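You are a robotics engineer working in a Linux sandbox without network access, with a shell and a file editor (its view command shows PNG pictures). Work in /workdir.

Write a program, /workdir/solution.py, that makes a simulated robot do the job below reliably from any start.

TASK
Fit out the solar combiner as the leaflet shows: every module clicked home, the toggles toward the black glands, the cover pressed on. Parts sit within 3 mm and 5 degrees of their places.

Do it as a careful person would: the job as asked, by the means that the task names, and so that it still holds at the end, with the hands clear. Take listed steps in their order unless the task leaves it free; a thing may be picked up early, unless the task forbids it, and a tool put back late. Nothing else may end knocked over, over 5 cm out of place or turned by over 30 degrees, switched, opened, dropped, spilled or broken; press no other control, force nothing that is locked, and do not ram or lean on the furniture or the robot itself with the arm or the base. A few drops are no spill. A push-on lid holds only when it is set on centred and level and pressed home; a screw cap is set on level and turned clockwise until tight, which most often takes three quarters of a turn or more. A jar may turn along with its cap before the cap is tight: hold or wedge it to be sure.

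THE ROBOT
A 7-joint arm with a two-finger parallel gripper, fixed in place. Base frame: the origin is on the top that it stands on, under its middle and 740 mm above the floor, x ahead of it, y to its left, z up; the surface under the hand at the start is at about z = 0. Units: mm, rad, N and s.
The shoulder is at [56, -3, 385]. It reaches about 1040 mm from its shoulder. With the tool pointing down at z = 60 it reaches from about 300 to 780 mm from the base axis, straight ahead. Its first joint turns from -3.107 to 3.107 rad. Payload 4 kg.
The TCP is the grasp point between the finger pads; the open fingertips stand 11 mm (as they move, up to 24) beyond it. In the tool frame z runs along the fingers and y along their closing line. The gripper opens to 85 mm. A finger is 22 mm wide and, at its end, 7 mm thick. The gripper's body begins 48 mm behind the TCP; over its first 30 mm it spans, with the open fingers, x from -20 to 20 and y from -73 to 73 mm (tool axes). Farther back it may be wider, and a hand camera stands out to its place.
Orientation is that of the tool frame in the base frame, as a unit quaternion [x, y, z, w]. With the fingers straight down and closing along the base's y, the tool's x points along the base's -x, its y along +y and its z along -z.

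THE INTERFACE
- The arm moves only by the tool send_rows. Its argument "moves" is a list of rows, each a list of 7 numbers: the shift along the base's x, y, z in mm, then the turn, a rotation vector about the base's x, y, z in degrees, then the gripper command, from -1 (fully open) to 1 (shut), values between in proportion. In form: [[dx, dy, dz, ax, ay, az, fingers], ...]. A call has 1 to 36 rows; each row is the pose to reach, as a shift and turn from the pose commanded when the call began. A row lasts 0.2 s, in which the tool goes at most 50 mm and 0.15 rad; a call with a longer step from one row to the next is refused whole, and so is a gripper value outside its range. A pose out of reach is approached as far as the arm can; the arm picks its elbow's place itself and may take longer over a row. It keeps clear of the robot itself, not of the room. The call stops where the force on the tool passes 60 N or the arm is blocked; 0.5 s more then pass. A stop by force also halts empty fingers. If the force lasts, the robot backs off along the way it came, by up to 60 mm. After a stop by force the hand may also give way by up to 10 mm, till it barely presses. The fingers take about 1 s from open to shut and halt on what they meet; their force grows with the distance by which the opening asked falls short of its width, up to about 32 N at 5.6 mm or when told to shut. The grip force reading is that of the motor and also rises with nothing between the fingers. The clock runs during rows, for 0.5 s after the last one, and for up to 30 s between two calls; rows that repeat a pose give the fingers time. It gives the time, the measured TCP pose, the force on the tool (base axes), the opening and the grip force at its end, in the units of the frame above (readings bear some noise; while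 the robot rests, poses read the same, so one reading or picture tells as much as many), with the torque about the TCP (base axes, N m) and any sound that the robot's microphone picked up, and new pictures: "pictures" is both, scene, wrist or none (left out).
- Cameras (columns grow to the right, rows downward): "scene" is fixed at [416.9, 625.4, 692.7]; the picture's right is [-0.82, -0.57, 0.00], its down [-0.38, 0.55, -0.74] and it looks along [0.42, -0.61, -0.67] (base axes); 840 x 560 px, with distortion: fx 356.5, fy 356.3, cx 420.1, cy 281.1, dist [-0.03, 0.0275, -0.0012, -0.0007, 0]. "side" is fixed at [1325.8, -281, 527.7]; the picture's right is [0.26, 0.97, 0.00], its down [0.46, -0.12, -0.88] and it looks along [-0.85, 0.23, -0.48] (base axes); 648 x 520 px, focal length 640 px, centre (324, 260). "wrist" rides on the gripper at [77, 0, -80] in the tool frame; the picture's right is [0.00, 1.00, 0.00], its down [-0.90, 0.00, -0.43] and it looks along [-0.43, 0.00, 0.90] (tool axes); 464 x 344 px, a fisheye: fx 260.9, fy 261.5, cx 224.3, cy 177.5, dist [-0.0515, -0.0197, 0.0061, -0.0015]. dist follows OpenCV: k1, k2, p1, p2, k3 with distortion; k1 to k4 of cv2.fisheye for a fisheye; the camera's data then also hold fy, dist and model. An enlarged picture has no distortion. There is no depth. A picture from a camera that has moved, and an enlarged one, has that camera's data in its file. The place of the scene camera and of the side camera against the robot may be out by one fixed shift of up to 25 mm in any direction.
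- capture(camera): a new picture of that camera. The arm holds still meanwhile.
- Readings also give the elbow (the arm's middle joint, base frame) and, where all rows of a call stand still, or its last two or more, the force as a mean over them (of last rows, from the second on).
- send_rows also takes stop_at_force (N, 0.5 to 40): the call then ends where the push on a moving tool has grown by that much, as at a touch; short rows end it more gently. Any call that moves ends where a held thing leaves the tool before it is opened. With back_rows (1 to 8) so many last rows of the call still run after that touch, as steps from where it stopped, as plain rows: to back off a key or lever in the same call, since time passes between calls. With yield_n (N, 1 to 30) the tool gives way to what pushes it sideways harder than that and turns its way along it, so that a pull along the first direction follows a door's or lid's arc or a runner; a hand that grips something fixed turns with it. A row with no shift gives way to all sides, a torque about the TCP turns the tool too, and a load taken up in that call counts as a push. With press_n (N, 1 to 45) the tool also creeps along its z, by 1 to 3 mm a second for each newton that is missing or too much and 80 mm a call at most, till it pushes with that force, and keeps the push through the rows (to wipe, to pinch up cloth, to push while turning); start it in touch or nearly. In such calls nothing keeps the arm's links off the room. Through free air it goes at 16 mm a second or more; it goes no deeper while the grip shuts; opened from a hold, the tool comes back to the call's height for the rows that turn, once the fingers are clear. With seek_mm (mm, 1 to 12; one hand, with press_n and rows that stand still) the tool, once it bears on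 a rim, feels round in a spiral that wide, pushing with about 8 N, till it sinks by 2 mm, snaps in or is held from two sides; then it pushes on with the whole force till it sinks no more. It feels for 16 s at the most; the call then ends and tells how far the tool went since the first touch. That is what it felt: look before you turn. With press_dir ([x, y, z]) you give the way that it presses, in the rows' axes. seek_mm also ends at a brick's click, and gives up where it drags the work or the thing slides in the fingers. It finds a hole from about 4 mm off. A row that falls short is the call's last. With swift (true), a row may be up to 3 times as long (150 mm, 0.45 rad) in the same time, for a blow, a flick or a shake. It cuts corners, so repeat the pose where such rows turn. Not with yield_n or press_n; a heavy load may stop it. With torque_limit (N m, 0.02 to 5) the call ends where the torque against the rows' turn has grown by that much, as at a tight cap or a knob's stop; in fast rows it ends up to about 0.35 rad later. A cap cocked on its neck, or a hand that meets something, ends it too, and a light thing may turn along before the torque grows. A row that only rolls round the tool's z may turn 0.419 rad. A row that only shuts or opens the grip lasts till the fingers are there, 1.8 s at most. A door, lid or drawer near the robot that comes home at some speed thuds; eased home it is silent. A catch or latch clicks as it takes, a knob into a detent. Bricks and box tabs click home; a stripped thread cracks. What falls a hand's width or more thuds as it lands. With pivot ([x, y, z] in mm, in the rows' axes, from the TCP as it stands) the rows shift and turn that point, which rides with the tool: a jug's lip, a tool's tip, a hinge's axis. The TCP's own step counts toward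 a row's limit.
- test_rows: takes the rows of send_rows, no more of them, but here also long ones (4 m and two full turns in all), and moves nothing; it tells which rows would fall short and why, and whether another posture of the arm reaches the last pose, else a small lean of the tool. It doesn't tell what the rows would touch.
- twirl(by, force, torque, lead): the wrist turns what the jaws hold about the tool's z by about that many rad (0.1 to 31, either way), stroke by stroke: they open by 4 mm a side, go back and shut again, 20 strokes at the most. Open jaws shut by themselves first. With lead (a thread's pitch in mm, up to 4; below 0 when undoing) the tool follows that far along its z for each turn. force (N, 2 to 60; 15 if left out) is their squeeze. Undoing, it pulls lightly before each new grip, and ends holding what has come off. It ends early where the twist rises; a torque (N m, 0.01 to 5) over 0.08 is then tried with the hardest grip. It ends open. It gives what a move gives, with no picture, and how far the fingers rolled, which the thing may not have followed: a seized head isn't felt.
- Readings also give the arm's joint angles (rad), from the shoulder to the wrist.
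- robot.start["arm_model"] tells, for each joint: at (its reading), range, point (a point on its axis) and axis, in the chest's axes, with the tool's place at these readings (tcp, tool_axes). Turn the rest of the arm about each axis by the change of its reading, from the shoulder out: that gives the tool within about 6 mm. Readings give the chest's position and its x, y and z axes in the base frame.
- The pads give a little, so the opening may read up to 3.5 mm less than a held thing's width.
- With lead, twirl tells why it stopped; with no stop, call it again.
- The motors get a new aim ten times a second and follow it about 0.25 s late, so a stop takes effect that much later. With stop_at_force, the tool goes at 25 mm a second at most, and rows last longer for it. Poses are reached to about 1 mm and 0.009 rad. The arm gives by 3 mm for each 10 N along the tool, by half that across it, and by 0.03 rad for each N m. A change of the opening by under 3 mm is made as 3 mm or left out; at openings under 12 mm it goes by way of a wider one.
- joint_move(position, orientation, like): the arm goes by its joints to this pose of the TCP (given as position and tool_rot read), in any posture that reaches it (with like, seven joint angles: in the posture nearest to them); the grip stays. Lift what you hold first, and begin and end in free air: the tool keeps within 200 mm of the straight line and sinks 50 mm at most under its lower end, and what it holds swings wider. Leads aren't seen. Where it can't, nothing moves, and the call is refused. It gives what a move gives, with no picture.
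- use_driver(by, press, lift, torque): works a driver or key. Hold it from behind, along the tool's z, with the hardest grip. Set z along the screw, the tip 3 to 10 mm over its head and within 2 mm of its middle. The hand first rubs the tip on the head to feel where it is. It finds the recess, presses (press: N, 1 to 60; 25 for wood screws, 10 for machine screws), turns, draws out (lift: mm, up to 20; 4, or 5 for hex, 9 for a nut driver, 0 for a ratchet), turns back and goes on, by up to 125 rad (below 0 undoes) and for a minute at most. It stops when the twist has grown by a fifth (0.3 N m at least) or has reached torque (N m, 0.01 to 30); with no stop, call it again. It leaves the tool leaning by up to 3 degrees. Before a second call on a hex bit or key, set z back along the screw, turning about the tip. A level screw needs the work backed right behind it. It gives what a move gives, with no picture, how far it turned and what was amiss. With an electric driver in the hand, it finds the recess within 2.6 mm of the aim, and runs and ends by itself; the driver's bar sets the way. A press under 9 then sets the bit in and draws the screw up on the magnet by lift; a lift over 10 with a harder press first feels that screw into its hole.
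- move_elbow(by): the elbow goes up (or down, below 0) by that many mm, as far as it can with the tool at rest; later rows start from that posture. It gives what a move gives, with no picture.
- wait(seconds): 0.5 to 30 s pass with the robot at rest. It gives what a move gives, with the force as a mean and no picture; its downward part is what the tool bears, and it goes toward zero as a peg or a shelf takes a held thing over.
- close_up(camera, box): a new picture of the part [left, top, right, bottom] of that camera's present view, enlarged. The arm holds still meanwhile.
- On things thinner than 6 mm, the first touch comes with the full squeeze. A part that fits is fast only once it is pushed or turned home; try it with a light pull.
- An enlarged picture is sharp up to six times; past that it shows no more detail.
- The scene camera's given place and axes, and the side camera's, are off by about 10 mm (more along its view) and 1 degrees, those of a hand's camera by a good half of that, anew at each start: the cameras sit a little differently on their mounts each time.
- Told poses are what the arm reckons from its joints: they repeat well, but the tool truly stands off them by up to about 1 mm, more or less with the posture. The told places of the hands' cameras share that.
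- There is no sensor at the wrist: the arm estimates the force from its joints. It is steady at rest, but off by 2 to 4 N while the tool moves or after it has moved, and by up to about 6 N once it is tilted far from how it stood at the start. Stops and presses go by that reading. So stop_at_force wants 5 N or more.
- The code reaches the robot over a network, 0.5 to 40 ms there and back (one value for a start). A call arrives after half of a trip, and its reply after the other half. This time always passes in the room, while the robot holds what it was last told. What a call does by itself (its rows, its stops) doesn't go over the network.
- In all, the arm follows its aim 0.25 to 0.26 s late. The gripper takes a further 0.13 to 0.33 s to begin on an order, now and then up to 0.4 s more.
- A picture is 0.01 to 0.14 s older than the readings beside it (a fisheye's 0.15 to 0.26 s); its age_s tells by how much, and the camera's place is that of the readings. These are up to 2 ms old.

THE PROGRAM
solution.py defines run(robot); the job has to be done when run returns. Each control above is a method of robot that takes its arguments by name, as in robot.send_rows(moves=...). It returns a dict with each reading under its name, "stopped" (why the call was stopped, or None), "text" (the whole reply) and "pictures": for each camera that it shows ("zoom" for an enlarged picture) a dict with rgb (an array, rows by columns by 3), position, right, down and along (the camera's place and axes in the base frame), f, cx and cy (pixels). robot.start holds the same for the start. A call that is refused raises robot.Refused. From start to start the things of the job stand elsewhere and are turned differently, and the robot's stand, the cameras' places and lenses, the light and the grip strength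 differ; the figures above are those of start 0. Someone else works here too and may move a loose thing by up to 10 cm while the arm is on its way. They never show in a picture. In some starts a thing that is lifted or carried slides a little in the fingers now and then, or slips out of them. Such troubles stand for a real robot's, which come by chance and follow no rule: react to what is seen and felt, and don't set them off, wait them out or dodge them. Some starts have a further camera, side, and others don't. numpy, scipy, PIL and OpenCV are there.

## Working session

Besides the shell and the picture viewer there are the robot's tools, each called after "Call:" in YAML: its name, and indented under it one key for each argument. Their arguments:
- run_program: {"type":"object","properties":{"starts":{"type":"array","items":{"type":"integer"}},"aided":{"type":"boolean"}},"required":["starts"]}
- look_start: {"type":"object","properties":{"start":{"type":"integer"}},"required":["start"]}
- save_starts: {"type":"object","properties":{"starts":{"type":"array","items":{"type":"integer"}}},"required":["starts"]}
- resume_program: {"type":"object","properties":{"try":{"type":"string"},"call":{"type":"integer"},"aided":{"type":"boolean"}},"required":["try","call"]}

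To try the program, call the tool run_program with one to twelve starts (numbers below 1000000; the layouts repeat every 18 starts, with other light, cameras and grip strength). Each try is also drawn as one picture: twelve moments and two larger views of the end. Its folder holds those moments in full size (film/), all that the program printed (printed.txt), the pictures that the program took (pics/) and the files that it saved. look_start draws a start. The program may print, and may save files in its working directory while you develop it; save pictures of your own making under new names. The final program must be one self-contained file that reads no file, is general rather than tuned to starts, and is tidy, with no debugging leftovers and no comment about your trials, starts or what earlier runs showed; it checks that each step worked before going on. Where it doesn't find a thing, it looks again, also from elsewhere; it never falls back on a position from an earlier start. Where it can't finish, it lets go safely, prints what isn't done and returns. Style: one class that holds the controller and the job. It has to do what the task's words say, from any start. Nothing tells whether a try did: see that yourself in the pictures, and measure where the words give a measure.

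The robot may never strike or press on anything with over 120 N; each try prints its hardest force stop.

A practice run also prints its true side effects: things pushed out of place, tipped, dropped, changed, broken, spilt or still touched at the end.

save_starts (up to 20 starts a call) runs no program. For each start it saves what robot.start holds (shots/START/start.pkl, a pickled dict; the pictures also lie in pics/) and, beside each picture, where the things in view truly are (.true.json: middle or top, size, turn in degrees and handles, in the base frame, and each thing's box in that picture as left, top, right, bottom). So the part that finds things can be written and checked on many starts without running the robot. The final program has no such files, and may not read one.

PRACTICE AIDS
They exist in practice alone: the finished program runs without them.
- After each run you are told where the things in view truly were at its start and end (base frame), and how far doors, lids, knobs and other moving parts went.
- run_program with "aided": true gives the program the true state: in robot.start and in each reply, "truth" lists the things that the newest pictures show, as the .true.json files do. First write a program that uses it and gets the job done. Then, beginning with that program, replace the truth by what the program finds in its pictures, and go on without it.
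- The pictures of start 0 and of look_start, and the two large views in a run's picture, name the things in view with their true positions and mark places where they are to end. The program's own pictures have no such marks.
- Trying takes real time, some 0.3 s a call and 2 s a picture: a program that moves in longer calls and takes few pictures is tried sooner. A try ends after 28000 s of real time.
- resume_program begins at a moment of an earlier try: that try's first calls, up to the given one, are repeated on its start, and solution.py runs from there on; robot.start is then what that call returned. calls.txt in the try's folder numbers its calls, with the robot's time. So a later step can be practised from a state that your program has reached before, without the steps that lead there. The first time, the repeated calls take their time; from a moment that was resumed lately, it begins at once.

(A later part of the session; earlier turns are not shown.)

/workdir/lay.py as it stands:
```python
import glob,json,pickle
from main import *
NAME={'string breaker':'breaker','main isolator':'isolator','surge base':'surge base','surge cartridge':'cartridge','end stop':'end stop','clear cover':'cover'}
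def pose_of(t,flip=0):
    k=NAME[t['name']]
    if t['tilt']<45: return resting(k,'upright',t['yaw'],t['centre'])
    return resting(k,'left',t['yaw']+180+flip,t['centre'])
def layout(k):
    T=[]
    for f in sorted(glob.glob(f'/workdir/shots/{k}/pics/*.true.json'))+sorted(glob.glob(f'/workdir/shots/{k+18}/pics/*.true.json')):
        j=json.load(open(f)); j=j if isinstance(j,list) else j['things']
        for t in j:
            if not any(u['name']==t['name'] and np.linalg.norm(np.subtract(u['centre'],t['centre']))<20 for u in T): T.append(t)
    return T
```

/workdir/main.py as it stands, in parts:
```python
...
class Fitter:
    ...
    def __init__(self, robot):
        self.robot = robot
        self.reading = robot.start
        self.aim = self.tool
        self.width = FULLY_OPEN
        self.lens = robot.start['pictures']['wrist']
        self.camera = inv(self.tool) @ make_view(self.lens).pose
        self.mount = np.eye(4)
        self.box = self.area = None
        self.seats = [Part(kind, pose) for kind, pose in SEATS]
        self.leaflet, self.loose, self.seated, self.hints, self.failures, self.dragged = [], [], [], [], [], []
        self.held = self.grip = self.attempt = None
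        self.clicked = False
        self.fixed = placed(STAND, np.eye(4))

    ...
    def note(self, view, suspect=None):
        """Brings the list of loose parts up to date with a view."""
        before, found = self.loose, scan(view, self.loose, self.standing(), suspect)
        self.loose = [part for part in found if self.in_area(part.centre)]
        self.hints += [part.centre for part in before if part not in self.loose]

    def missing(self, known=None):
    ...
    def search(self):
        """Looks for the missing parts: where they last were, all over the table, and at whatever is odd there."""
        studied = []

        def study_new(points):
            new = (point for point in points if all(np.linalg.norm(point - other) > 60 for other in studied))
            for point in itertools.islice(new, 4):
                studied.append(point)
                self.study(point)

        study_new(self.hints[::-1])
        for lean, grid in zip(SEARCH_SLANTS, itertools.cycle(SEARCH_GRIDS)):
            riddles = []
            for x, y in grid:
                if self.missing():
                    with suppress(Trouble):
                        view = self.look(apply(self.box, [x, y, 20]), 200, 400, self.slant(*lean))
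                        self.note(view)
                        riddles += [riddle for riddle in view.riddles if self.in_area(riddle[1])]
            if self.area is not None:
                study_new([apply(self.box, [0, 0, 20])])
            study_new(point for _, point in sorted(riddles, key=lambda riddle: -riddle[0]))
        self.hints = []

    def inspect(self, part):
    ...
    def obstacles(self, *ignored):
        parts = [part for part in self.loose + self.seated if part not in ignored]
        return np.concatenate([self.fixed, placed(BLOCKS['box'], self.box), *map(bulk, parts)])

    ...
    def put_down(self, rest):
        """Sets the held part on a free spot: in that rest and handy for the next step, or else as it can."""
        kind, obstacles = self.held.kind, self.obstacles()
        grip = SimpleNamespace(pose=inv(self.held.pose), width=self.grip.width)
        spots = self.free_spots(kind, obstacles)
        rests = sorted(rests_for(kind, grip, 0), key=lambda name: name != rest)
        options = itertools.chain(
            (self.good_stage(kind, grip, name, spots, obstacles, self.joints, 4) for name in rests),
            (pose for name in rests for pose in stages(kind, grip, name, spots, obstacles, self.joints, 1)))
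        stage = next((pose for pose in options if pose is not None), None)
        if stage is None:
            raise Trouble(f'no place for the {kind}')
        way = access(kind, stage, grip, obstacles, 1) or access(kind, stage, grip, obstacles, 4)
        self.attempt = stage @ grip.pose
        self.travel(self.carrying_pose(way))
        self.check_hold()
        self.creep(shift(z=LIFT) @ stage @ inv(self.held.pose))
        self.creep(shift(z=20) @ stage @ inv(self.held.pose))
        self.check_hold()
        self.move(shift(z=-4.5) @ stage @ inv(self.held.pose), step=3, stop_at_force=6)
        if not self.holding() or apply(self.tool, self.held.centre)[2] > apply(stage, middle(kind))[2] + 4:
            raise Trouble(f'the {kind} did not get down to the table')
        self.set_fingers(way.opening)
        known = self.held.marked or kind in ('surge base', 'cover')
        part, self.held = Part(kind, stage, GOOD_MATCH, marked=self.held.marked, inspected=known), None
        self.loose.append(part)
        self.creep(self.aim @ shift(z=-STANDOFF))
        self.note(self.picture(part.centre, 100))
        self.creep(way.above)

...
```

View /workdir/v/a.png

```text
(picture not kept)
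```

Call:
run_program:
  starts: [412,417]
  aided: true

```text
start 412: the program ran to its end; ended at 1141 s after 745 calls; force stops 0; side effects: none; picture: runs/064_start412/film.png
truly, at the start (base frame, mm): string breaker middle [468.0, -82.0, 36.0], turned 11.0 degrees; string breaker middle [389.0, -16.0, 36.0], turned 33.0 degrees; string breaker middle [398.0, -145.0, 36.0], turned 79.0 degrees; string breaker middle [248.0, -123.0, 36.0], turned 60.0 degrees; main isolator middle [631.0, -27.0, 18.0], turned 155.0 degrees; surge base middle [233.0, 70.0, 18.0], turned -121.0 degrees; surge cartridge middle [422.0, 288.0, 9.0], turned -81.0 degrees; surge cartridge middle [763.0, 200.0, 9.0], turned -10.0 degrees; end stop middle [725.0, 73.0, 5.0], turned -8.0 degrees; clear cover middle [635.0, 356.0, 39.0], turned 50.0 degrees
truly, at the end (base frame, mm): string breaker middle [423.0, 76.0, 43.0], turned 45.0 degrees; string breaker middle [436.0, 89.0, 43.0], turned 45.0 degrees; string breaker middle [448.0, 102.0, 43.0], turned 45.0 degrees; string breaker middle [461.0, 115.0, 43.0], turned 45.0 degrees; main isolator middle [480.0, 134.0, 43.0], turned 45.0 degrees; surge base middle [506.0, 159.0, 30.0], turned 45.0 degrees; surge cartridge middle [511.0, 165.0, 50.0], turned 45.0 degrees; surge cartridge middle [499.0, 152.0, 51.0], turned -135.0 degrees; end stop middle [522.0, 175.0, 24.0], turned 45.0 degrees; clear cover middle [470.0, 124.0, 65.0], turned 45.0 degrees; leaflet middle [234.0, 379.0, 133.0], turned 57.0 degrees
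done seated 10 picks 18 troubles 1 cpu 35 wall 488

start 417: the program ran to its end; ended at 1188 s after 761 calls; force stops 0; side effects: none; picture: runs/064_start417/film.png
truly, at the start (base frame, mm): string breaker middle [369.0, 50.0, 36.0], turned 49.0 degrees; string breaker middle [464.0, -43.0, 36.0], turned 27.0 degrees; string breaker middle [390.0, -99.0, 36.0], turned 31.0 degrees; string breaker middle [371.0, -150.0, 36.0], turned 54.0 degrees; main isolator middle [589.0, -23.0, 18.0], turned 149.0 degrees; surge base middle [260.0, 100.0, 18.0], turned 122.0 degrees; surge cartridge middle [325.0, 186.0, 9.0], turned -21.0 degrees; surge cartridge middle [774.0, 130.0, 9.0], turned -173.0 degrees; end stop middle [676.0, 264.0, 5.0], turned 147.0 degrees; clear cover middle [619.0, 386.0, 39.0], turned 56.0 degrees
truly, at the end (base frame, mm): string breaker middle [461.0, 115.0, 43.0], turned 45.0 degrees; string breaker middle [436.0, 89.0, 43.0], turned 45.0 degrees; string breaker middle [448.0, 102.0, 43.0], turned 45.0 degrees; string breaker middle [423.0, 76.0, 43.0], turned 45.0 degrees; main isolator middle [480.0, 134.0, 43.0], turned 45.0 degrees; surge base middle [506.0, 159.0, 30.0], turned -135.0 degrees; surge cartridge middle [499.0, 153.0, 51.0], turned 45.0 degrees; surge cartridge middle [511.0, 165.0, 51.0], turned 45.0 degrees; end stop middle [522.0, 175.0, 24.0], turned -135.0 degrees; clear cover middle [470.0, 124.0, 65.0], turned 45.0 degrees; leaflet middle [286.0, 381.0, 133.0], turned 46.0 degrees
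done seated 10 picks 20 troubles 2 cpu 38 wall 504
```

```bash
cd /workdir && cp main.py solution.py; grep -h -e "note" -e Trouble -e study -e UNSEEN runs/064_start412/out.txt | cut -c1-200; echo; grep -h -e "note" -e Trouble -e study -e UNSEEN -e inspect runs/064_start417/out.txt | cut -c1-200
```

```text
[42 59s]   note - + break:up(389,-16)1.00* break:up(468,-82)0.99* break:up(398,-145)1.02* break:up(248,-122)0.93*
[46 67s]   note - + surge:le(234,70)0.89
[49 72s]   note - + cartr:le(422,288)0.84
[52 76s]   note - + end s:le(725,73)0.87 isola:le(631,-27)1.00*
[55 81s]   note - + cartr:le(763,200)0.72
[58 84s]   note - + cover:up(635,356)0.84
[167 247s]   note - cartr:le(422,288)0.86 cover:up(635,356)0.84 +
[167 247s]   UNSEEN surge cartridge [422.0, 288.0, 9.0] box [ 82. 150.   9.] tilt 90 [0.0, 18.0]
[167 247s]   UNSEEN clear cover [635.0, 356.0, 39.0] box [281.  48.  39.] tilt 0 [0.0, 77.0]
[170 256s]   note - + cartr:le(424,293)0.90
Trouble: the hand did not get through (stopped in row 4: the force on the tool changed by as much as was asked; the commanded pose now lies on the row's line, as far along as the tool got).
[204 312s]   note - + cover:up(635,356)0.87
[204 312s] study [281.  48.  38.] calls 3 [('cover:up(635,356)0.87', (0), [281.0, 48.0, 38.0], 0, (1.4))]
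[397 610s]   note - cartr:le(763,200)0.97 + cartr:le(763,200)0.97
[510 783s]   note - cartr:le(422,288)0.85 + cartr:le(422,288)0.86

[42 60s]   note - + break:up(464,-43)0.96* break:up(369,51)0.91* break:up(370,-150)1.08* break:up(390,-99)0.96*
[46 69s]   note - + surge:le(259,100)0.69
[49 74s]   note - + cartr:le(325,186)0.90
[52 79s]   note - + isola:le(588,-23)0.91*
[55 83s]   note - + cartr:le(774,130)0.99 end s:le(675,264)0.76
[58 87s]   note - cartr:le(325,185)0.66 + cartr:le(325,185)0.68 cover:up(617,385)0.66
[265 388s] inspect surge:le(260,100)0.73
Trouble: the hand did not get through (stopped in row 3: the held thing left the tool; the commanded pose is now the measured one).
[289 434s]   note - + surge:le(263,77)0.75
[289 434s] study [-166.  132.   20.] calls 4 [('surge:le(263,77)0.75', (0), [-179.0, 113.0, 18.0], 90, (0.7))]
[289 434s] inspect surge:le(263,77)0.75
[307 468s]   note - surge:le(264,77)0.66 + surge:le(193,99)0.73
Trouble: the surge base is not where it was.
[310 474s] inspect surge:le(193,99)0.73
[386 588s] inspect cartr:le(325,185)0.96
[489 756s] inspect cartr:le(775,130)0.83
[492 760s]   note - cartr:le(774,130)0.96 + cartr:le(774,130)0.98
[607 952s] inspect end s:le(675,264)0.78
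[639 1004s] inspect end s:le(699,198)0.87
[674 1061s] inspect end s:up(699,198)0.77
[717 1127s] inspect cover:up(619,385)0.50
```

```bash
cd /workdir && cp main.py main_v7.py && cp -r src src_v7 && python3 - <<'EOF'
def sub(p,a,b):
    s=open(p).read(); assert s.count(a)==1,(p,a); open(p,'w').write(s.replace(a,b))
sub('src/p4.py',"""        self.leaflet, self.loose, self.seated, self.hints, self.failures, self.dragged = [], [], [], [], [], []
""","""        self.loose, self.seated, self.vanished = [], [], []
        self.leaflet, self.hints, self.failures, self.dragged = [], [], [], []
""")
sub('src/p4.py','''        """Brings the list of loose parts up to date with a view."""''',
'''        """Brings the list of loose parts up to date with a view; one that fails to show is to be looked for."""''')
sub('src/p4.py',"""        self.hints += [part.centre for part in before if part not in self.loose]
""","""        gone = [part for part in before if part not in self.loose]
        self.vanished += gone
        self.hints += [part.centre for part in gone]
""")
sub('src/p4.py',"""key=lambda riddle: -riddle[0]))
        self.hints = []
""","""key=lambda riddle: -riddle[0]))
        self.hints, self.vanished = [], []
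""")
sub('src/p5.py',"""        kind, obstacles = self.held.kind, self.obstacles()
        grip =""","""        kind, obstacles = self.held.kind, np.concatenate([self.obstacles(), *map(bulk, self.vanished)])
        grip =""")
EOF
./build.sh && diff main_v7.py main.py; awk 'length>120' main.py; python3 mock.py 1 0.15 2>&1 | awk '{print $1,$2,$3}' | tr '\n' ';'; cp sol_dev.py solution.py
```

```text
1193c1193,1194
<         self.leaflet, self.loose, self.seated, self.hints, self.failures, self.dragged = [], [], [], [], [], []
---
>         self.loose, self.seated, self.vanished = [], [], []
>         self.leaflet, self.hints, self.failures, self.dragged = [], [], [], []
1422c1423
<         """Brings the list of loose parts up to date with a view."""
---
>         """Brings the list of loose parts up to date with a view; one that fails to show is to be looked for."""
1425c1426,1428
<         self.hints += [part.centre for part in before if part not in self.loose]
---
>         gone = [part for part in before if part not in self.loose]
>         self.vanished += gone
>         self.hints += [part.centre for part in gone]
1471c1474
<         self.hints = []
---
>         self.hints, self.vanished = [], []
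1681c1684
<         kind, obstacles = self.held.kind, self.obstacles()
---
>         kind, obstacles = self.held.kind, np.concatenate([self.obstacles(), *map(bulk, self.vanished)])
0 10 Traceback;File "/workdir/mock.py", line;try: m.fit_out(); end='ok';~~~~~~~~~^^  ;File "/workdir/main.py", line;if not self.persist(self.step,;~~~~~~~~~~~~^^^^^^^^^^^^^^^^^^^^^^^^^^^^^^^^^^^^^^^^^^^^^^^^^  ;File "/workdir/main.py", line;action()  ;~~~~~~^^  ;File "/workdir/main.py", line;self.put_down(plan.rest)  ;~~~~~~~~~~~~~^^^^^^^^^^^  ;File "/workdir/mock.py", line;def put_down(s,rest): super().put_down(rest);;~~~~~~~~~~~~~~~~^^^^^^  ;File "/workdir/main.py", line;kind, obstacles =;^^^^^^^^^^^^^  ;AttributeError: 'Mock' object;B B B;1 10 Traceback;File "/workdir/mock.py", line;try: m.fit_out(); end='ok';~~~~~~~~~^^  ;File "/workdir/main.py", line;if not self.persist(self.step,;~~~~~~~~~~~~^^^^^^^^^^^^^^^^^^^^^^^^^^^^^^^^^^^^^^^^^^^^^^^^^  ;File "/workdir/main.py", line;action()  ;~~~~~~^^  ;File "/workdir/main.py", line;self.put_down(plan.rest)  ;~~~~~~~~~~~~~^^^^^^^^^^^  ;File "/workdir/mock.py", line;def put_down(s,rest): super().put_down(rest);;~~~~~~~~~~~~~~~~^^^^^^  ;File "/workdir/main.py", line;kind, obstacles =;^^^^^^^^^^^^^  ;AttributeError: 'Mock' object;B B B;2 10 Traceback;File "/workdir/mock.py", line;try: m.fit_out(); end='ok';~~~~~~~~~^^  ;File "/workdir/main.py", line;if not self.persist(self.step,;~~~~~~~~~~~~^^^^^^^^^^^^^^^^^^^^^^^^^^^^^^^^^^^^^^^^^^^^^^^^^  ;File "/workdir/main.py", line;action()  ;~~~~~~^^  ;File "/workdir/main.py", line;self.put_down(plan.rest)  ;~~~~~~~~~~~~~^^^^^^^^^^^  ;File "/workdir/mock.py", line;def put_down(s,rest): super().put_down(rest);;~~~~~~~~~~~~~~~~^^^^^^  ;File "/workdir/main.py", line;kind, obstacles =;^^^^^^^^^^^^^  ;AttributeError: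 'Mock' object;B B B;3 10 Traceback;File "/workdir/mock.py", line;try: m.fit_out(); end='ok';~~~~~~~~~^^  ;File "/workdir/main.py", line;if not self.persist(self.step,;~~~~~~~~~~~~^^^^^^^^^^^^^^^^^^^^^^^^^^^^^^^^^^^^^^^^^^^^^^^^^  ;File "/workdir/main.py", line;action()  ;~~~~~~^^  ;File "/workdir/main.py", line;self.put_down(plan.rest)  ;~~~~~~~~~~~~~^^^^^^^^^^^  ;File "/workdir/mock.py", line;def put_down(s,rest): super().put_down(rest);;~~~~~~~~~~~~~~~~^^^^^^  ;File "/workdir/main.py", line;kind, obstacles =;^^^^^^^^^^^^^  ;AttributeError: 'Mock' object;B~bB B B;4 10 Traceback;File "/workdir/mock.py", line;try: m.fit_out(); end='ok';~~~~~~~~~^^  ;File "/workdir/main.py", line;if not self.persist(self.step,;~~~~~~~~~~~~^^^^^^^^^^^^^^^^^^^^^^^^^^^^^^^^^^^^^^^^^^^^^^^^^  ;File "/workdir/main.py", line;action()  ;~~~~~~^^  ;File "/workdir/main.py", line;self.put_down(plan.rest)  ;~~~~~~~~~~~~~^^^^^^^^^^^  ;File "/workdir/mock.py", line;def put_down(s,rest): super().put_down(rest);;~~~~~~~~~~~~~~~~^^^^^^  ;File "/workdir/main.py", line;kind, obstacles =;^^^^^^^^^^^^^  ;AttributeError: 'Mock' object;B B B;5 10 Traceback;File "/workdir/mock.py", line;try: m.fit_out(); end='ok';~~~~~~~~~^^  ;File "/workdir/main.py", line;if not self.persist(self.step,;~~~~~~~~~~~~^^^^^^^^^^^^^^^^^^^^^^^^^^^^^^^^^^^^^^^^^^^^^^^^^  ;File "/workdir/main.py", line;action()  ;~~~~~~^^  ;File "/workdir/main.py", line;self.put_down(plan.rest)  ;~~~~~~~~~~~~~^^^^^^^^^^^  ;File "/workdir/mock.py", line;def put_down(s,rest): super().put_down(rest);;~~~~~~~~~~~~~~~~^^^^^^  ;File "/workdir/main.py", line;kind, obstacles =;^^^^^^^^^^^^^  ;AttributeError: 'Mock' object;B B B;6 10 Traceback;File "/workdir/mock.py", line;try: m.fit_out(); end='ok';~~~~~~~~~^^  ;File "/workdir/main.py", line;if not self.persist(self.step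,;~~~~~~~~~~~~^^^^^^^^^^^^^^^^^^^^^^^^^^^^^^^^^^^^^^^^^^^^^^^^^  ;File "/workdir/main.py", line;action()  ;~~~~~~^^  ;File "/workdir/main.py", line;self.put_down(plan.rest)  ;~~~~~~~~~~~~~^^^^^^^^^^^  ;File "/workdir/mock.py", line;def put_down(s,rest): super().put_down(rest);;~~~~~~~~~~~~~~~~^^^^^^  ;File "/workdir/main.py", line;kind, obstacles =;^^^^^^^^^^^^^  ;AttributeError: 'Mock' object;B~fB~fB~uB B B;7 10 Traceback;File "/workdir/mock.py", line;try: m.fit_out(); end='ok';~~~~~~~~~^^  ;File "/workdir/main.py", line;if not self.persist(self.step,;~~~~~~~~~~~~^^^^^^^^^^^^^^^^^^^^^^^^^^^^^^^^^^^^^^^^^^^^^^^^^  ;File "/workdir/main.py", line;action()  ;~~~~~~^^  ;File "/workdir/main.py", line;self.put_down(plan.rest)  ;~~~~~~~~~~~~~^^^^^^^^^^^  ;File "/workdir/mock.py", line;def put_down(s,rest): super().put_down(rest);;~~~~~~~~~~~~~~~~^^^^^^  ;File "/workdir/main.py", line;kind, obstacles =;^^^^^^^^^^^^^  ;AttributeError: 'Mock' object;B~rB B~bB 0;8 10 Traceback;File "/workdir/mock.py", line;try: m.fit_out(); end='ok';~~~~~~~~~^^  ;File "/workdir/main.py", line;if not self.persist(self.step,;~~~~~~~~~~~~^^^^^^^^^^^^^^^^^^^^^^^^^^^^^^^^^^^^^^^^^^^^^^^^^  ;File "/workdir/main.py", line;action()  ;~~~~~~^^  ;File "/workdir/main.py", line;self.put_down(plan.rest)  ;~~~~~~~~~~~~~^^^^^^^^^^^  ;File "/workdir/mock.py", line;def put_down(s,rest): super().put_down(rest);;~~~~~~~~~~~~~~~~^^^^^^  ;File "/workdir/main.py", line;kind, obstacles =;^^^^^^^^^^^^^  ;AttributeError: 'Mock' object;B~fB B B;9 10 Traceback;File "/workdir/mock.py", line;try: m.fit_out(); end='ok';~~~~~~~~~^^  ;File "/workdir/main.py", line;if not self.persist(self.step,;~~~~~~~~~~~~^^^^^^^^^^^^^^^^^^^^^^^^^^^^^^^^^^^^^^^^^^^^^^^^^  ;File "/workdir/main.py", line;action()  ;~~~~~~^^  ;File "/workdir/main.py",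 line;self.put_down(plan.rest)  ;~~~~~~~~~~~~~^^^^^^^^^^^  ;File "/workdir/mock.py", line;def put_down(s,rest): super().put_down(rest);;~~~~~~~~~~~~~~~~^^^^^^  ;File "/workdir/main.py", line;kind, obstacles =;^^^^^^^^^^^^^  ;AttributeError: 'Mock' object;B B B;10 10 Traceback;File "/workdir/mock.py", line;try: m.fit_out(); end='ok';~~~~~~~~~^^  ;File "/workdir/main.py", line;if not self.persist(self.step,;~~~~~~~~~~~~^^^^^^^^^^^^^^^^^^^^^^^^^^^^^^^^^^^^^^^^^^^^^^^^^  ;File "/workdir/main.py", line;action()  ;~~~~~~^^  ;File "/workdir/main.py", line;self.put_down(plan.rest)  ;~~~~~~~~~~~~~^^^^^^^^^^^  ;File "/workdir/mock.py", line;def put_down(s,rest): super().put_down(rest);;~~~~~~~~~~~~~~~~^^^^^^  ;File "/workdir/main.py", line;kind, obstacles =;^^^^^^^^^^^^^  ;AttributeError: 'Mock' object;B B~rB B;11 10 Traceback;File "/workdir/mock.py", line;try: m.fit_out(); end='ok';~~~~~~~~~^^  ;File "/workdir/main.py", line;if not self.persist(self.step,;~~~~~~~~~~~~^^^^^^^^^^^^^^^^^^^^^^^^^^^^^^^^^^^^^^^^^^^^^^^^^  ;File "/workdir/main.py", line;action()  ;~~~~~~^^  ;File "/workdir/main.py", line;self.put_down(plan.rest)  ;~~~~~~~~~~~~~^^^^^^^^^^^  ;File "/workdir/mock.py", line;def put_down(s,rest): super().put_down(rest);;~~~~~~~~~~~~~~~~^^^^^^  ;File "/workdir/main.py", line;kind, obstacles =;^^^^^^^^^^^^^  ;AttributeError: 'Mock' object;B~uB B B;12 10 Traceback;File "/workdir/mock.py", line;try: m.fit_out(); end='ok';~~~~~~~~~^^  ;File "/workdir/main.py", line;if not self.persist(self.step,;~~~~~~~~~~~~^^^^^^^^^^^^^^^^^^^^^^^^^^^^^^^^^^^^^^^^^^^^^^^^^  ;File "/workdir/main.py", line;action()  ;~~~~~~^^  ;File "/workdir/main.py", line;self.put_down(plan.rest)  ;~~~~~~~~~~~~~^^^^^^^^^^^  ;File "/workdir/mock.py", line;def put_down(s,rest): super().put_down(rest);;~~~~~~~~~~~~~~~~^^^^^^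  ;File "/workdir/main.py", line;kind, obstacles =;^^^^^^^^^^^^^  ;AttributeError: 'Mock' object;B B B;13 10 Traceback;File "/workdir/mock.py", line;try: m.fit_out(); end='ok';~~~~~~~~~^^  ;File "/workdir/main.py", line;if not self.persist(self.step,;~~~~~~~~~~~~^^^^^^^^^^^^^^^^^^^^^^^^^^^^^^^^^^^^^^^^^^^^^^^^^  ;File "/workdir/main.py", line;action()  ;~~~~~~^^  ;File "/workdir/main.py", line;self.put_down(plan.rest)  ;~~~~~~~~~~~~~^^^^^^^^^^^  ;File "/workdir/mock.py", line;def put_down(s,rest): super().put_down(rest);;~~~~~~~~~~~~~~~~^^^^^^  ;File "/workdir/main.py", line;kind, obstacles =;^^^^^^^^^^^^^  ;AttributeError: 'Mock' object;B B B;14 10 Traceback;File "/workdir/mock.py", line;try: m.fit_out(); end='ok';~~~~~~~~~^^  ;File "/workdir/main.py", line;if not self.persist(self.step,;~~~~~~~~~~~~^^^^^^^^^^^^^^^^^^^^^^^^^^^^^^^^^^^^^^^^^^^^^^^^^  ;File "/workdir/main.py", line;action()  ;~~~~~~^^  ;File "/workdir/main.py", line;self.put_down(plan.rest)  ;~~~~~~~~~~~~~^^^^^^^^^^^  ;File "/workdir/mock.py", line;def put_down(s,rest): super().put_down(rest);;~~~~~~~~~~~~~~~~^^^^^^  ;File "/workdir/main.py", line;kind, obstacles =;^^^^^^^^^^^^^  ;AttributeError: 'Mock' object;B B B;15 10 Traceback;File "/workdir/mock.py", line;try: m.fit_out(); end='ok';~~~~~~~~~^^  ;File "/workdir/main.py", line;if not self.persist(self.step,;~~~~~~~~~~~~^^^^^^^^^^^^^^^^^^^^^^^^^^^^^^^^^^^^^^^^^^^^^^^^^  ;File "/workdir/main.py", line;action()  ;~~~~~~^^  ;File "/workdir/main.py", line;self.put_down(plan.rest)  ;~~~~~~~~~~~~~^^^^^^^^^^^  ;File "/workdir/mock.py", line;def put_down(s,rest): super().put_down(rest);;~~~~~~~~~~~~~~~~^^^^^^  ;File "/workdir/main.py", line;kind, obstacles =;^^^^^^^^^^^^^  ;AttributeError: 'Mock' object;B~fB B B~rB;16 10 Traceback;File "/workdir/mock.py", line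;try: m.fit_out(); end='ok';~~~~~~~~~^^  ;File "/workdir/main.py", line;if not self.persist(self.step,;~~~~~~~~~~~~^^^^^^^^^^^^^^^^^^^^^^^^^^^^^^^^^^^^^^^^^^^^^^^^^  ;File "/workdir/main.py", line;action()  ;~~~~~~^^  ;File "/workdir/main.py", line;self.put_down(plan.rest)  ;~~~~~~~~~~~~~^^^^^^^^^^^  ;File "/workdir/mock.py", line;def put_down(s,rest): super().put_down(rest);;~~~~~~~~~~~~~~~~^^^^^^  ;File "/workdir/main.py", line;kind, obstacles =;^^^^^^^^^^^^^  ;AttributeError: 'Mock' object;B B B;17 10 Traceback;File "/workdir/mock.py", line;try: m.fit_out(); end='ok';~~~~~~~~~^^  ;File "/workdir/main.py", line;if not self.persist(self.step,;~~~~~~~~~~~~^^^^^^^^^^^^^^^^^^^^^^^^^^^^^^^^^^^^^^^^^^^^^^^^^  ;File "/workdir/main.py", line;action()  ;~~~~~~^^  ;File "/workdir/main.py", line;self.put_down(plan.rest)  ;~~~~~~~~~~~~~^^^^^^^^^^^  ;File "/workdir/mock.py", line;def put_down(s,rest): super().put_down(rest);;~~~~~~~~~~~~~~~~^^^^^^  ;File "/workdir/main.py", line;kind, obstacles =;^^^^^^^^^^^^^  ;AttributeError: 'Mock' object;B B B;
```

Call:
run_program:
  starts: [412]
  aided: true

```text
start 412: the program ran to its end; ended at 1122 s after 730 calls; force stops 0; side effects: none; picture: runs/065_start412/film.png
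truly, at the start (base frame, mm): string breaker middle [468.0, -82.0, 36.0], turned 11.0 degrees; string breaker middle [389.0, -16.0, 36.0], turned 33.0 degrees; string breaker middle [398.0, -145.0, 36.0], turned 79.0 degrees; string breaker middle [248.0, -123.0, 36.0], turned 60.0 degrees; main isolator middle [631.0, -27.0, 18.0], turned 155.0 degrees; surge base middle [233.0, 70.0, 18.0], turned -121.0 degrees; surge cartridge middle [422.0, 288.0, 9.0], turned -81.0 degrees; surge cartridge middle [763.0, 200.0, 9.0], turned -10.0 degrees; end stop middle [725.0, 73.0, 5.0], turned -8.0 degrees; clear cover middle [635.0, 356.0, 39.0], turned 50.0 degrees
truly, at the end (base frame, mm): string breaker middle [423.0, 76.0, 43.0], turned 45.0 degrees; string breaker middle [436.0, 89.0, 43.0], turned 45.0 degrees; string breaker middle [448.0, 102.0, 43.0], turned 45.0 degrees; string breaker middle [461.0, 115.0, 43.0], turned 45.0 degrees; main isolator middle [480.0, 134.0, 43.0], turned 45.0 degrees; surge base middle [506.0, 159.0, 30.0], turned 45.0 degrees; surge cartridge middle [499.0, 152.0, 51.0], turned 45.0 degrees; surge cartridge middle [511.0, 165.0, 51.0], turned -135.0 degrees; end stop middle [522.0, 175.0, 24.0], turned 45.0 degrees; clear cover middle [470.0, 124.0, 65.0], turned 45.0 degrees; leaflet middle [234.0, 379.0, 133.0], turned 57.0 degrees
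done seated 10 picks 18 troubles 0 cpu 32 wall 451
```

```bash
cd /workdir && cp main.py solution.py; grep -h -e "note" -e Trouble -e study -e UNSEEN -e PICK runs/065_start412/out.txt | cut -c1-160 | sed -n 7,22p
```

```text
[58 85s] PICK break:up(468,-82)1.04* w 45 tilt 0
[92 136s] PICK break:up(389,-16)1.02* w 45 tilt 0
[126 182s] PICK break:up(398,-145)0.96* w 45 tilt 0
[162 237s] PICK break:up(247,-123)1.02* w 45 tilt 25
[167 247s]   note - cartr:le(422,288)0.87 cover:up(635,356)0.82 +
[167 247s]   UNSEEN surge cartridge [422.0, 288.0, 9.0] box [ 82. 150.   9.] tilt 90 [0.0, 18.0]
[167 247s]   UNSEEN clear cover [635.0, 356.0, 39.0] box [281.  48.  39.] tilt 0 [0.0, 77.0]
[170 255s]   note - + cartr:le(423,291)0.94
[193 293s]   note - + cover:up(636,356)0.85
[193 293s] study [282.  48.  38.] calls 3 [('cover:up(636,356)0.85', (0), [282.0, 47.0, 38.0], 0, (1.5))]
[193 293s] PICK break:up(433,-135)1.06* w 45 tilt 0
[231 348s] PICK isola:le(631,-28)0.98* w 45 tilt 45
[266 405s] PICK isola:up(432,-134)1.02* w 45 tilt 0
[309 471s] PICK surge:le(234,70)0.87 w 80 tilt 45
[349 544s] PICK surge:up(433,-133)0.88 w 80 tilt 0
[393 614s] PICK cartr:le(422,288)1.09* w 45 tilt 45
```

```bash
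cd /workdir && grep -n "hints" mock.py | cut -c1-200; sed -i '0,/^class Mock(.*):/s//&\n    vanished=[]/' mock.py && python3 mock.py 1 0.15 2>&1 | awk '{print $1,$2,$3}' | tr '\n' ';' | cut -c1-400; echo; cmp main.py solution.py && echo same
```

```text
9:        s.seated,s.hints,s.failures,s.leaflet,s.dragged=[],[],[],[],[]; s.seats=[Part(k,s.box@p) for k,p in SEATS]; s.held=s.attempt=None; s.width=85
29:    def search(s,**k): s.hints=[]
0 10 ok;1 10 ok;2 10 ok;3 10 ok;4 10 ok;5 10 ok;6 10 ok;7 10 ok;8 10 ok;9 10 ok;10 10 ok;11 10 ok;12 10 ok;13 10 ok;14 10 ok;15 10 ok;16 10 ok;17 10 ok;

same
```

Call:
run_program:
  starts: [500,501,502,503,504,505]

```text
start 500: the program ran to its end; ended at 1249 s after 798 calls; force stops 0; side effects: none; picture: runs/066_start500/film.png
truly, at the start (base frame, mm): string breaker middle [601.0, 485.0, 36.0], turned 176.0 degrees; string breaker middle [631.0, 269.0, 36.0], turned 146.0 degrees; string breaker middle [737.0, 390.0, 36.0], turned -169.0 degrees; string breaker middle [806.0, 416.0, 36.0], turned 143.0 degrees; main isolator middle [429.0, 525.0, 18.0], turned 56.0 degrees; surge base middle [774.0, 224.0, 18.0], turned -53.0 degrees; surge cartridge middle [358.0, 167.0, 9.0], turned 42.0 degrees; surge cartridge middle [244.0, 553.0, 9.0], turned 147.0 degrees; end stop middle [536.0, 538.0, 5.0], turned 59.0 degrees; clear cover middle [196.0, 343.0, 39.0], turned 3.0 degrees; leaflet middle [489.0, -25.0, 133.0], turned -179.0 degrees
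truly, at the end (base frame, mm): string breaker middle [547.0, 345.0, 43.0], turned 180.0 degrees; string breaker middle [529.0, 345.0, 43.0], turned 180.0 degrees; string breaker middle [493.0, 345.0, 43.0], turned 180.0 degrees; string breaker middle [511.0, 345.0, 43.0], turned 180.0 degrees; main isolator middle [466.0, 345.0, 43.0], turned -180.0 degrees; surge base middle [430.0, 345.0, 30.0], turned 180.0 degrees; surge cartridge middle [439.0, 345.0, 51.0], turned 179.0 degrees; surge cartridge middle [421.0, 345.0, 51.0], turned 180.0 degrees; end stop middle [407.0, 345.0, 24.0], turned -180.0 degrees; clear cover middle [480.0, 345.0, 65.0], turned 0.0 degrees; leaflet middle [489.0, -25.0, 133.0], turned -179.0 degrees
Trouble: the end stop is not where it was.
All parts have clicked home and the cover is on.

start 501: the program ran to its end; ended at 1065 s after 670 calls; force stops 0; side effects: none; picture: runs/066_start501/film.png
truly, at the start (base frame, mm): string breaker middle [461.0, 430.0, 36.0], turned -172.0 degrees; string breaker middle [543.0, 379.0, 36.0], turned -166.0 degrees; string breaker middle [506.0, 505.0, 36.0], turned -127.0 degrees; string breaker middle [590.0, 416.0, 36.0], turned -140.0 degrees; main isolator middle [618.0, 604.0, 18.0], turned -119.0 degrees; surge base middle [713.0, 320.0, 18.0], turned 76.0 degrees; surge cartridge middle [545.0, 117.0, 9.0], turned 170.0 degrees; surge cartridge middle [255.0, 264.0, 9.0], turned -54.0 degrees; end stop middle [313.0, 162.0, 5.0], turned 160.0 degrees; clear cover middle [322.0, -25.0, 39.0], turned -140.0 degrees
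truly, at the end (base frame, mm): string breaker middle [496.0, 277.0, 43.0], turned -135.0 degrees; string breaker middle [484.0, 265.0, 43.0], turned -135.0 degrees; string breaker middle [458.0, 239.0, 43.0], turned -135.0 degrees; string breaker middle [471.0, 252.0, 43.0], turned -135.0 degrees; main isolator middle [439.0, 220.0, 43.0], turned -135.0 degrees; surge base middle [414.0, 195.0, 30.0], turned -135.0 degrees; surge cartridge middle [407.0, 188.0, 51.0], turned -135.0 degrees; surge cartridge middle [420.0, 201.0, 51.0], turned -135.0 degrees; end stop middle [397.0, 178.0, 24.0], turned -135.0 degrees; clear cover middle [449.0, 230.0, 65.0], turned -135.0 degrees; leaflet middle [727.0, 89.0, 133.0], turned -135.0 degrees
All parts have clicked home and the cover is on.

start 502: the program ran to its end; ended at 1099 s after 727 calls; force stops 0; side effects: none; picture: runs/066_start502/film.png
truly, at the start (base frame, mm): string breaker middle [468.0, -82.0, 36.0], turned 11.0 degrees; string breaker middle [389.0, -16.0, 36.0], turned 33.0 degrees; string breaker middle [398.0, -145.0, 36.0], turned 79.0 degrees; string breaker middle [248.0, -123.0, 36.0], turned 60.0 degrees; main isolator middle [631.0, -27.0, 18.0], turned 155.0 degrees; surge base middle [233.0, 70.0, 18.0], turned -121.0 degrees; surge cartridge middle [422.0, 288.0, 9.0], turned -81.0 degrees; surge cartridge middle [763.0, 200.0, 9.0], turned -10.0 degrees; end stop middle [725.0, 73.0, 5.0], turned -8.0 degrees; clear cover middle [635.0, 356.0, 39.0], turned 50.0 degrees
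truly, at the end (base frame, mm): string breaker middle [423.0, 76.0, 43.0], turned 45.0 degrees; string breaker middle [448.0, 102.0, 43.0], turned 45.0 degrees; string breaker middle [436.0, 89.0, 43.0], turned 45.0 degrees; string breaker middle [461.0, 115.0, 43.0], turned 45.0 degrees; main isolator middle [480.0, 134.0, 43.0], turned 45.0 degrees; surge base middle [506.0, 159.0, 30.0], turned 45.0 degrees; surge cartridge middle [499.0, 153.0, 51.0], turned 45.0 degrees; surge cartridge middle [511.0, 165.0, 51.0], turned -135.0 degrees; end stop middle [522.0, 175.0, 24.0], turned 45.0 degrees; clear cover middle [470.0, 124.0, 65.0], turned 45.0 degrees; leaflet middle [234.0, 379.0, 133.0], turned 57.0 degrees
All parts have clicked home and the cover is on.

start 503: the program ran to its end; ended at 1266 s after 807 calls; force stops 0; side effects: none; picture: runs/066_start503/film.png
truly, at the start (base frame, mm): string breaker middle [617.0, 314.0, 36.0], turned -139.0 degrees; string breaker middle [684.0, 333.0, 36.0], turned 177.0 degrees; string breaker middle [726.0, 323.0, 36.0], turned -180.0 degrees; string breaker middle [800.0, 197.0, 36.0], turned -146.0 degrees; main isolator middle [686.0, 138.0, 18.0], turned 32.0 degrees; surge base middle [460.0, 114.0, 18.0], turned -121.0 degrees; surge cartridge middle [548.0, 398.0, 9.0], turned 70.0 degrees; surge cartridge middle [321.0, 439.0, 9.0], turned 121.0 degrees; end stop middle [101.0, 269.0, 5.0], turned 8.0 degrees; clear cover middle [287.0, 138.0, 39.0], turned 98.0 degrees; leaflet middle [440.0, -93.0, 133.0], turned 177.0 degrees
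truly, at the end (base frame, mm): string breaker middle [547.0, 245.0, 43.0], turned 180.0 degrees; string breaker middle [529.0, 245.0, 43.0], turned -180.0 degrees; string breaker middle [511.0, 245.0, 43.0], turned -180.0 degrees; string breaker middle [493.0, 245.0, 43.0], turned -180.0 degrees; main isolator middle [466.0, 245.0, 43.0], turned -180.0 degrees; surge base middle [430.0, 245.0, 30.0], turned -180.0 degrees; surge cartridge middle [421.0, 245.0, 50.0], turned 0.0 degrees; surge cartridge middle [439.0, 245.0, 51.0], turned 0.0 degrees; end stop middle [407.0, 245.0, 24.0], turned 0.0 degrees; clear cover middle [480.0, 245.0, 65.0], turned -180.0 degrees; leaflet middle [440.0, -93.0, 133.0], turned 177.0 degrees
All parts have clicked home and the cover is on.

start 504: the program ran to its end; ended at 1268 s after 837 calls; force stops 0; side effects: none; picture: runs/066_start504/film.png
truly, at the start (base frame, mm): string breaker middle [694.0, -57.0, 36.0], turned 139.0 degrees; string breaker middle [767.0, -79.0, 36.0], turned 155.0 degrees; string breaker middle [683.0, -270.0, 36.0], turned 119.0 degrees; string breaker middle [841.0, -169.0, 36.0], turned 112.0 degrees; main isolator middle [723.0, -346.0, 18.0], turned -42.0 degrees; surge base middle [574.0, -226.0, 18.0], turned 77.0 degrees; surge cartridge middle [443.0, -109.0, 9.0], turned -140.0 degrees; surge cartridge middle [357.0, 91.0, 9.0], turned -54.0 degrees; end stop middle [297.0, 149.0, 5.0], turned -161.0 degrees; clear cover middle [496.0, 224.0, 39.0], turned -110.0 degrees
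truly, at the end (base frame, mm): string breaker middle [560.0, -72.0, 43.0], turned 135.0 degrees; string breaker middle [547.0, -59.0, 43.0], turned 135.0 degrees; string breaker middle [535.0, -47.0, 43.0], turned 135.0 degrees; string breaker middle [522.0, -34.0, 43.0], turned 135.0 degrees; main isolator middle [503.0, -15.0, 43.0], turned 135.0 degrees; surge base middle [477.0, 11.0, 30.0], turned 135.0 degrees; surge cartridge middle [483.0, 5.0, 51.0], turned 135.0 degrees; surge cartridge middle [471.0, 17.0, 51.0], turned 135.0 degrees; end stop middle [461.0, 27.0, 24.0], turned -45.0 degrees; clear cover middle [513.0, -25.0, 65.0], turned 135.0 degrees; leaflet middle [315.0, -278.0, 133.0], turned 127.0 degrees
Trouble: the breaker has moved in the fingers.
Trouble: the hand did not get through (stopped in row 1: the held thing left the tool; the commanded pose is now the measured one).
Trouble: the cover has moved in the fingers.
Trouble: the cover is not where it was.
All parts have clicked home and the cover is on.

start 505: the program ran to its end; ended at 1164 s after 740 calls; force stops 0; side effects: none; picture: runs/066_start505/film.png
truly, at the start (base frame, mm): string breaker middle [649.0, 80.0, 36.0], turned -176.0 degrees; string breaker middle [672.0, 177.0, 36.0], turned 149.0 degrees; string breaker middle [660.0, 278.0, 36.0], turned 163.0 degrees; string breaker middle [731.0, 63.0, 36.0], turned -148.0 degrees; main isolator middle [388.0, 280.0, 18.0], turned 104.0 degrees; surge base middle [520.0, 10.0, 18.0], turned 65.0 degrees; surge cartridge middle [135.0, 269.0, 9.0], turned -139.0 degrees; surge cartridge middle [511.0, 288.0, 9.0], turned -160.0 degrees; end stop middle [432.0, 26.0, 5.0], turned 41.0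 degrees; clear cover middle [270.0, 29.0, 39.0], turned -159.0 degrees; leaflet middle [552.0, -189.0, 133.0], turned 179.0 degrees
truly, at the end (base frame, mm): string breaker middle [529.0, 145.0, 43.0], turned 180.0 degrees; string breaker middle [493.0, 145.0, 43.0], turned -180.0 degrees; string breaker middle [547.0, 145.0, 43.0], turned 180.0 degrees; string breaker middle [511.0, 145.0, 43.0], turned -180.0 degrees; main isolator middle [466.0, 145.0, 43.0], turned -180.0 degrees; surge base middle [430.0, 145.0, 30.0], turned -180.0 degrees; surge cartridge middle [422.0, 145.0, 51.0], turned -180.0 degrees; surge cartridge middle [439.0, 145.0, 51.0], turned -180.0 degrees; end stop middle [407.0, 145.0, 24.0], turned -180.0 degrees; clear cover middle [480.0, 145.0, 65.0], turned 180.0 degrees; leaflet middle [552.0, -189.0, 133.0], turned 179.0 degrees
All parts have clicked home and the cover is on.
```

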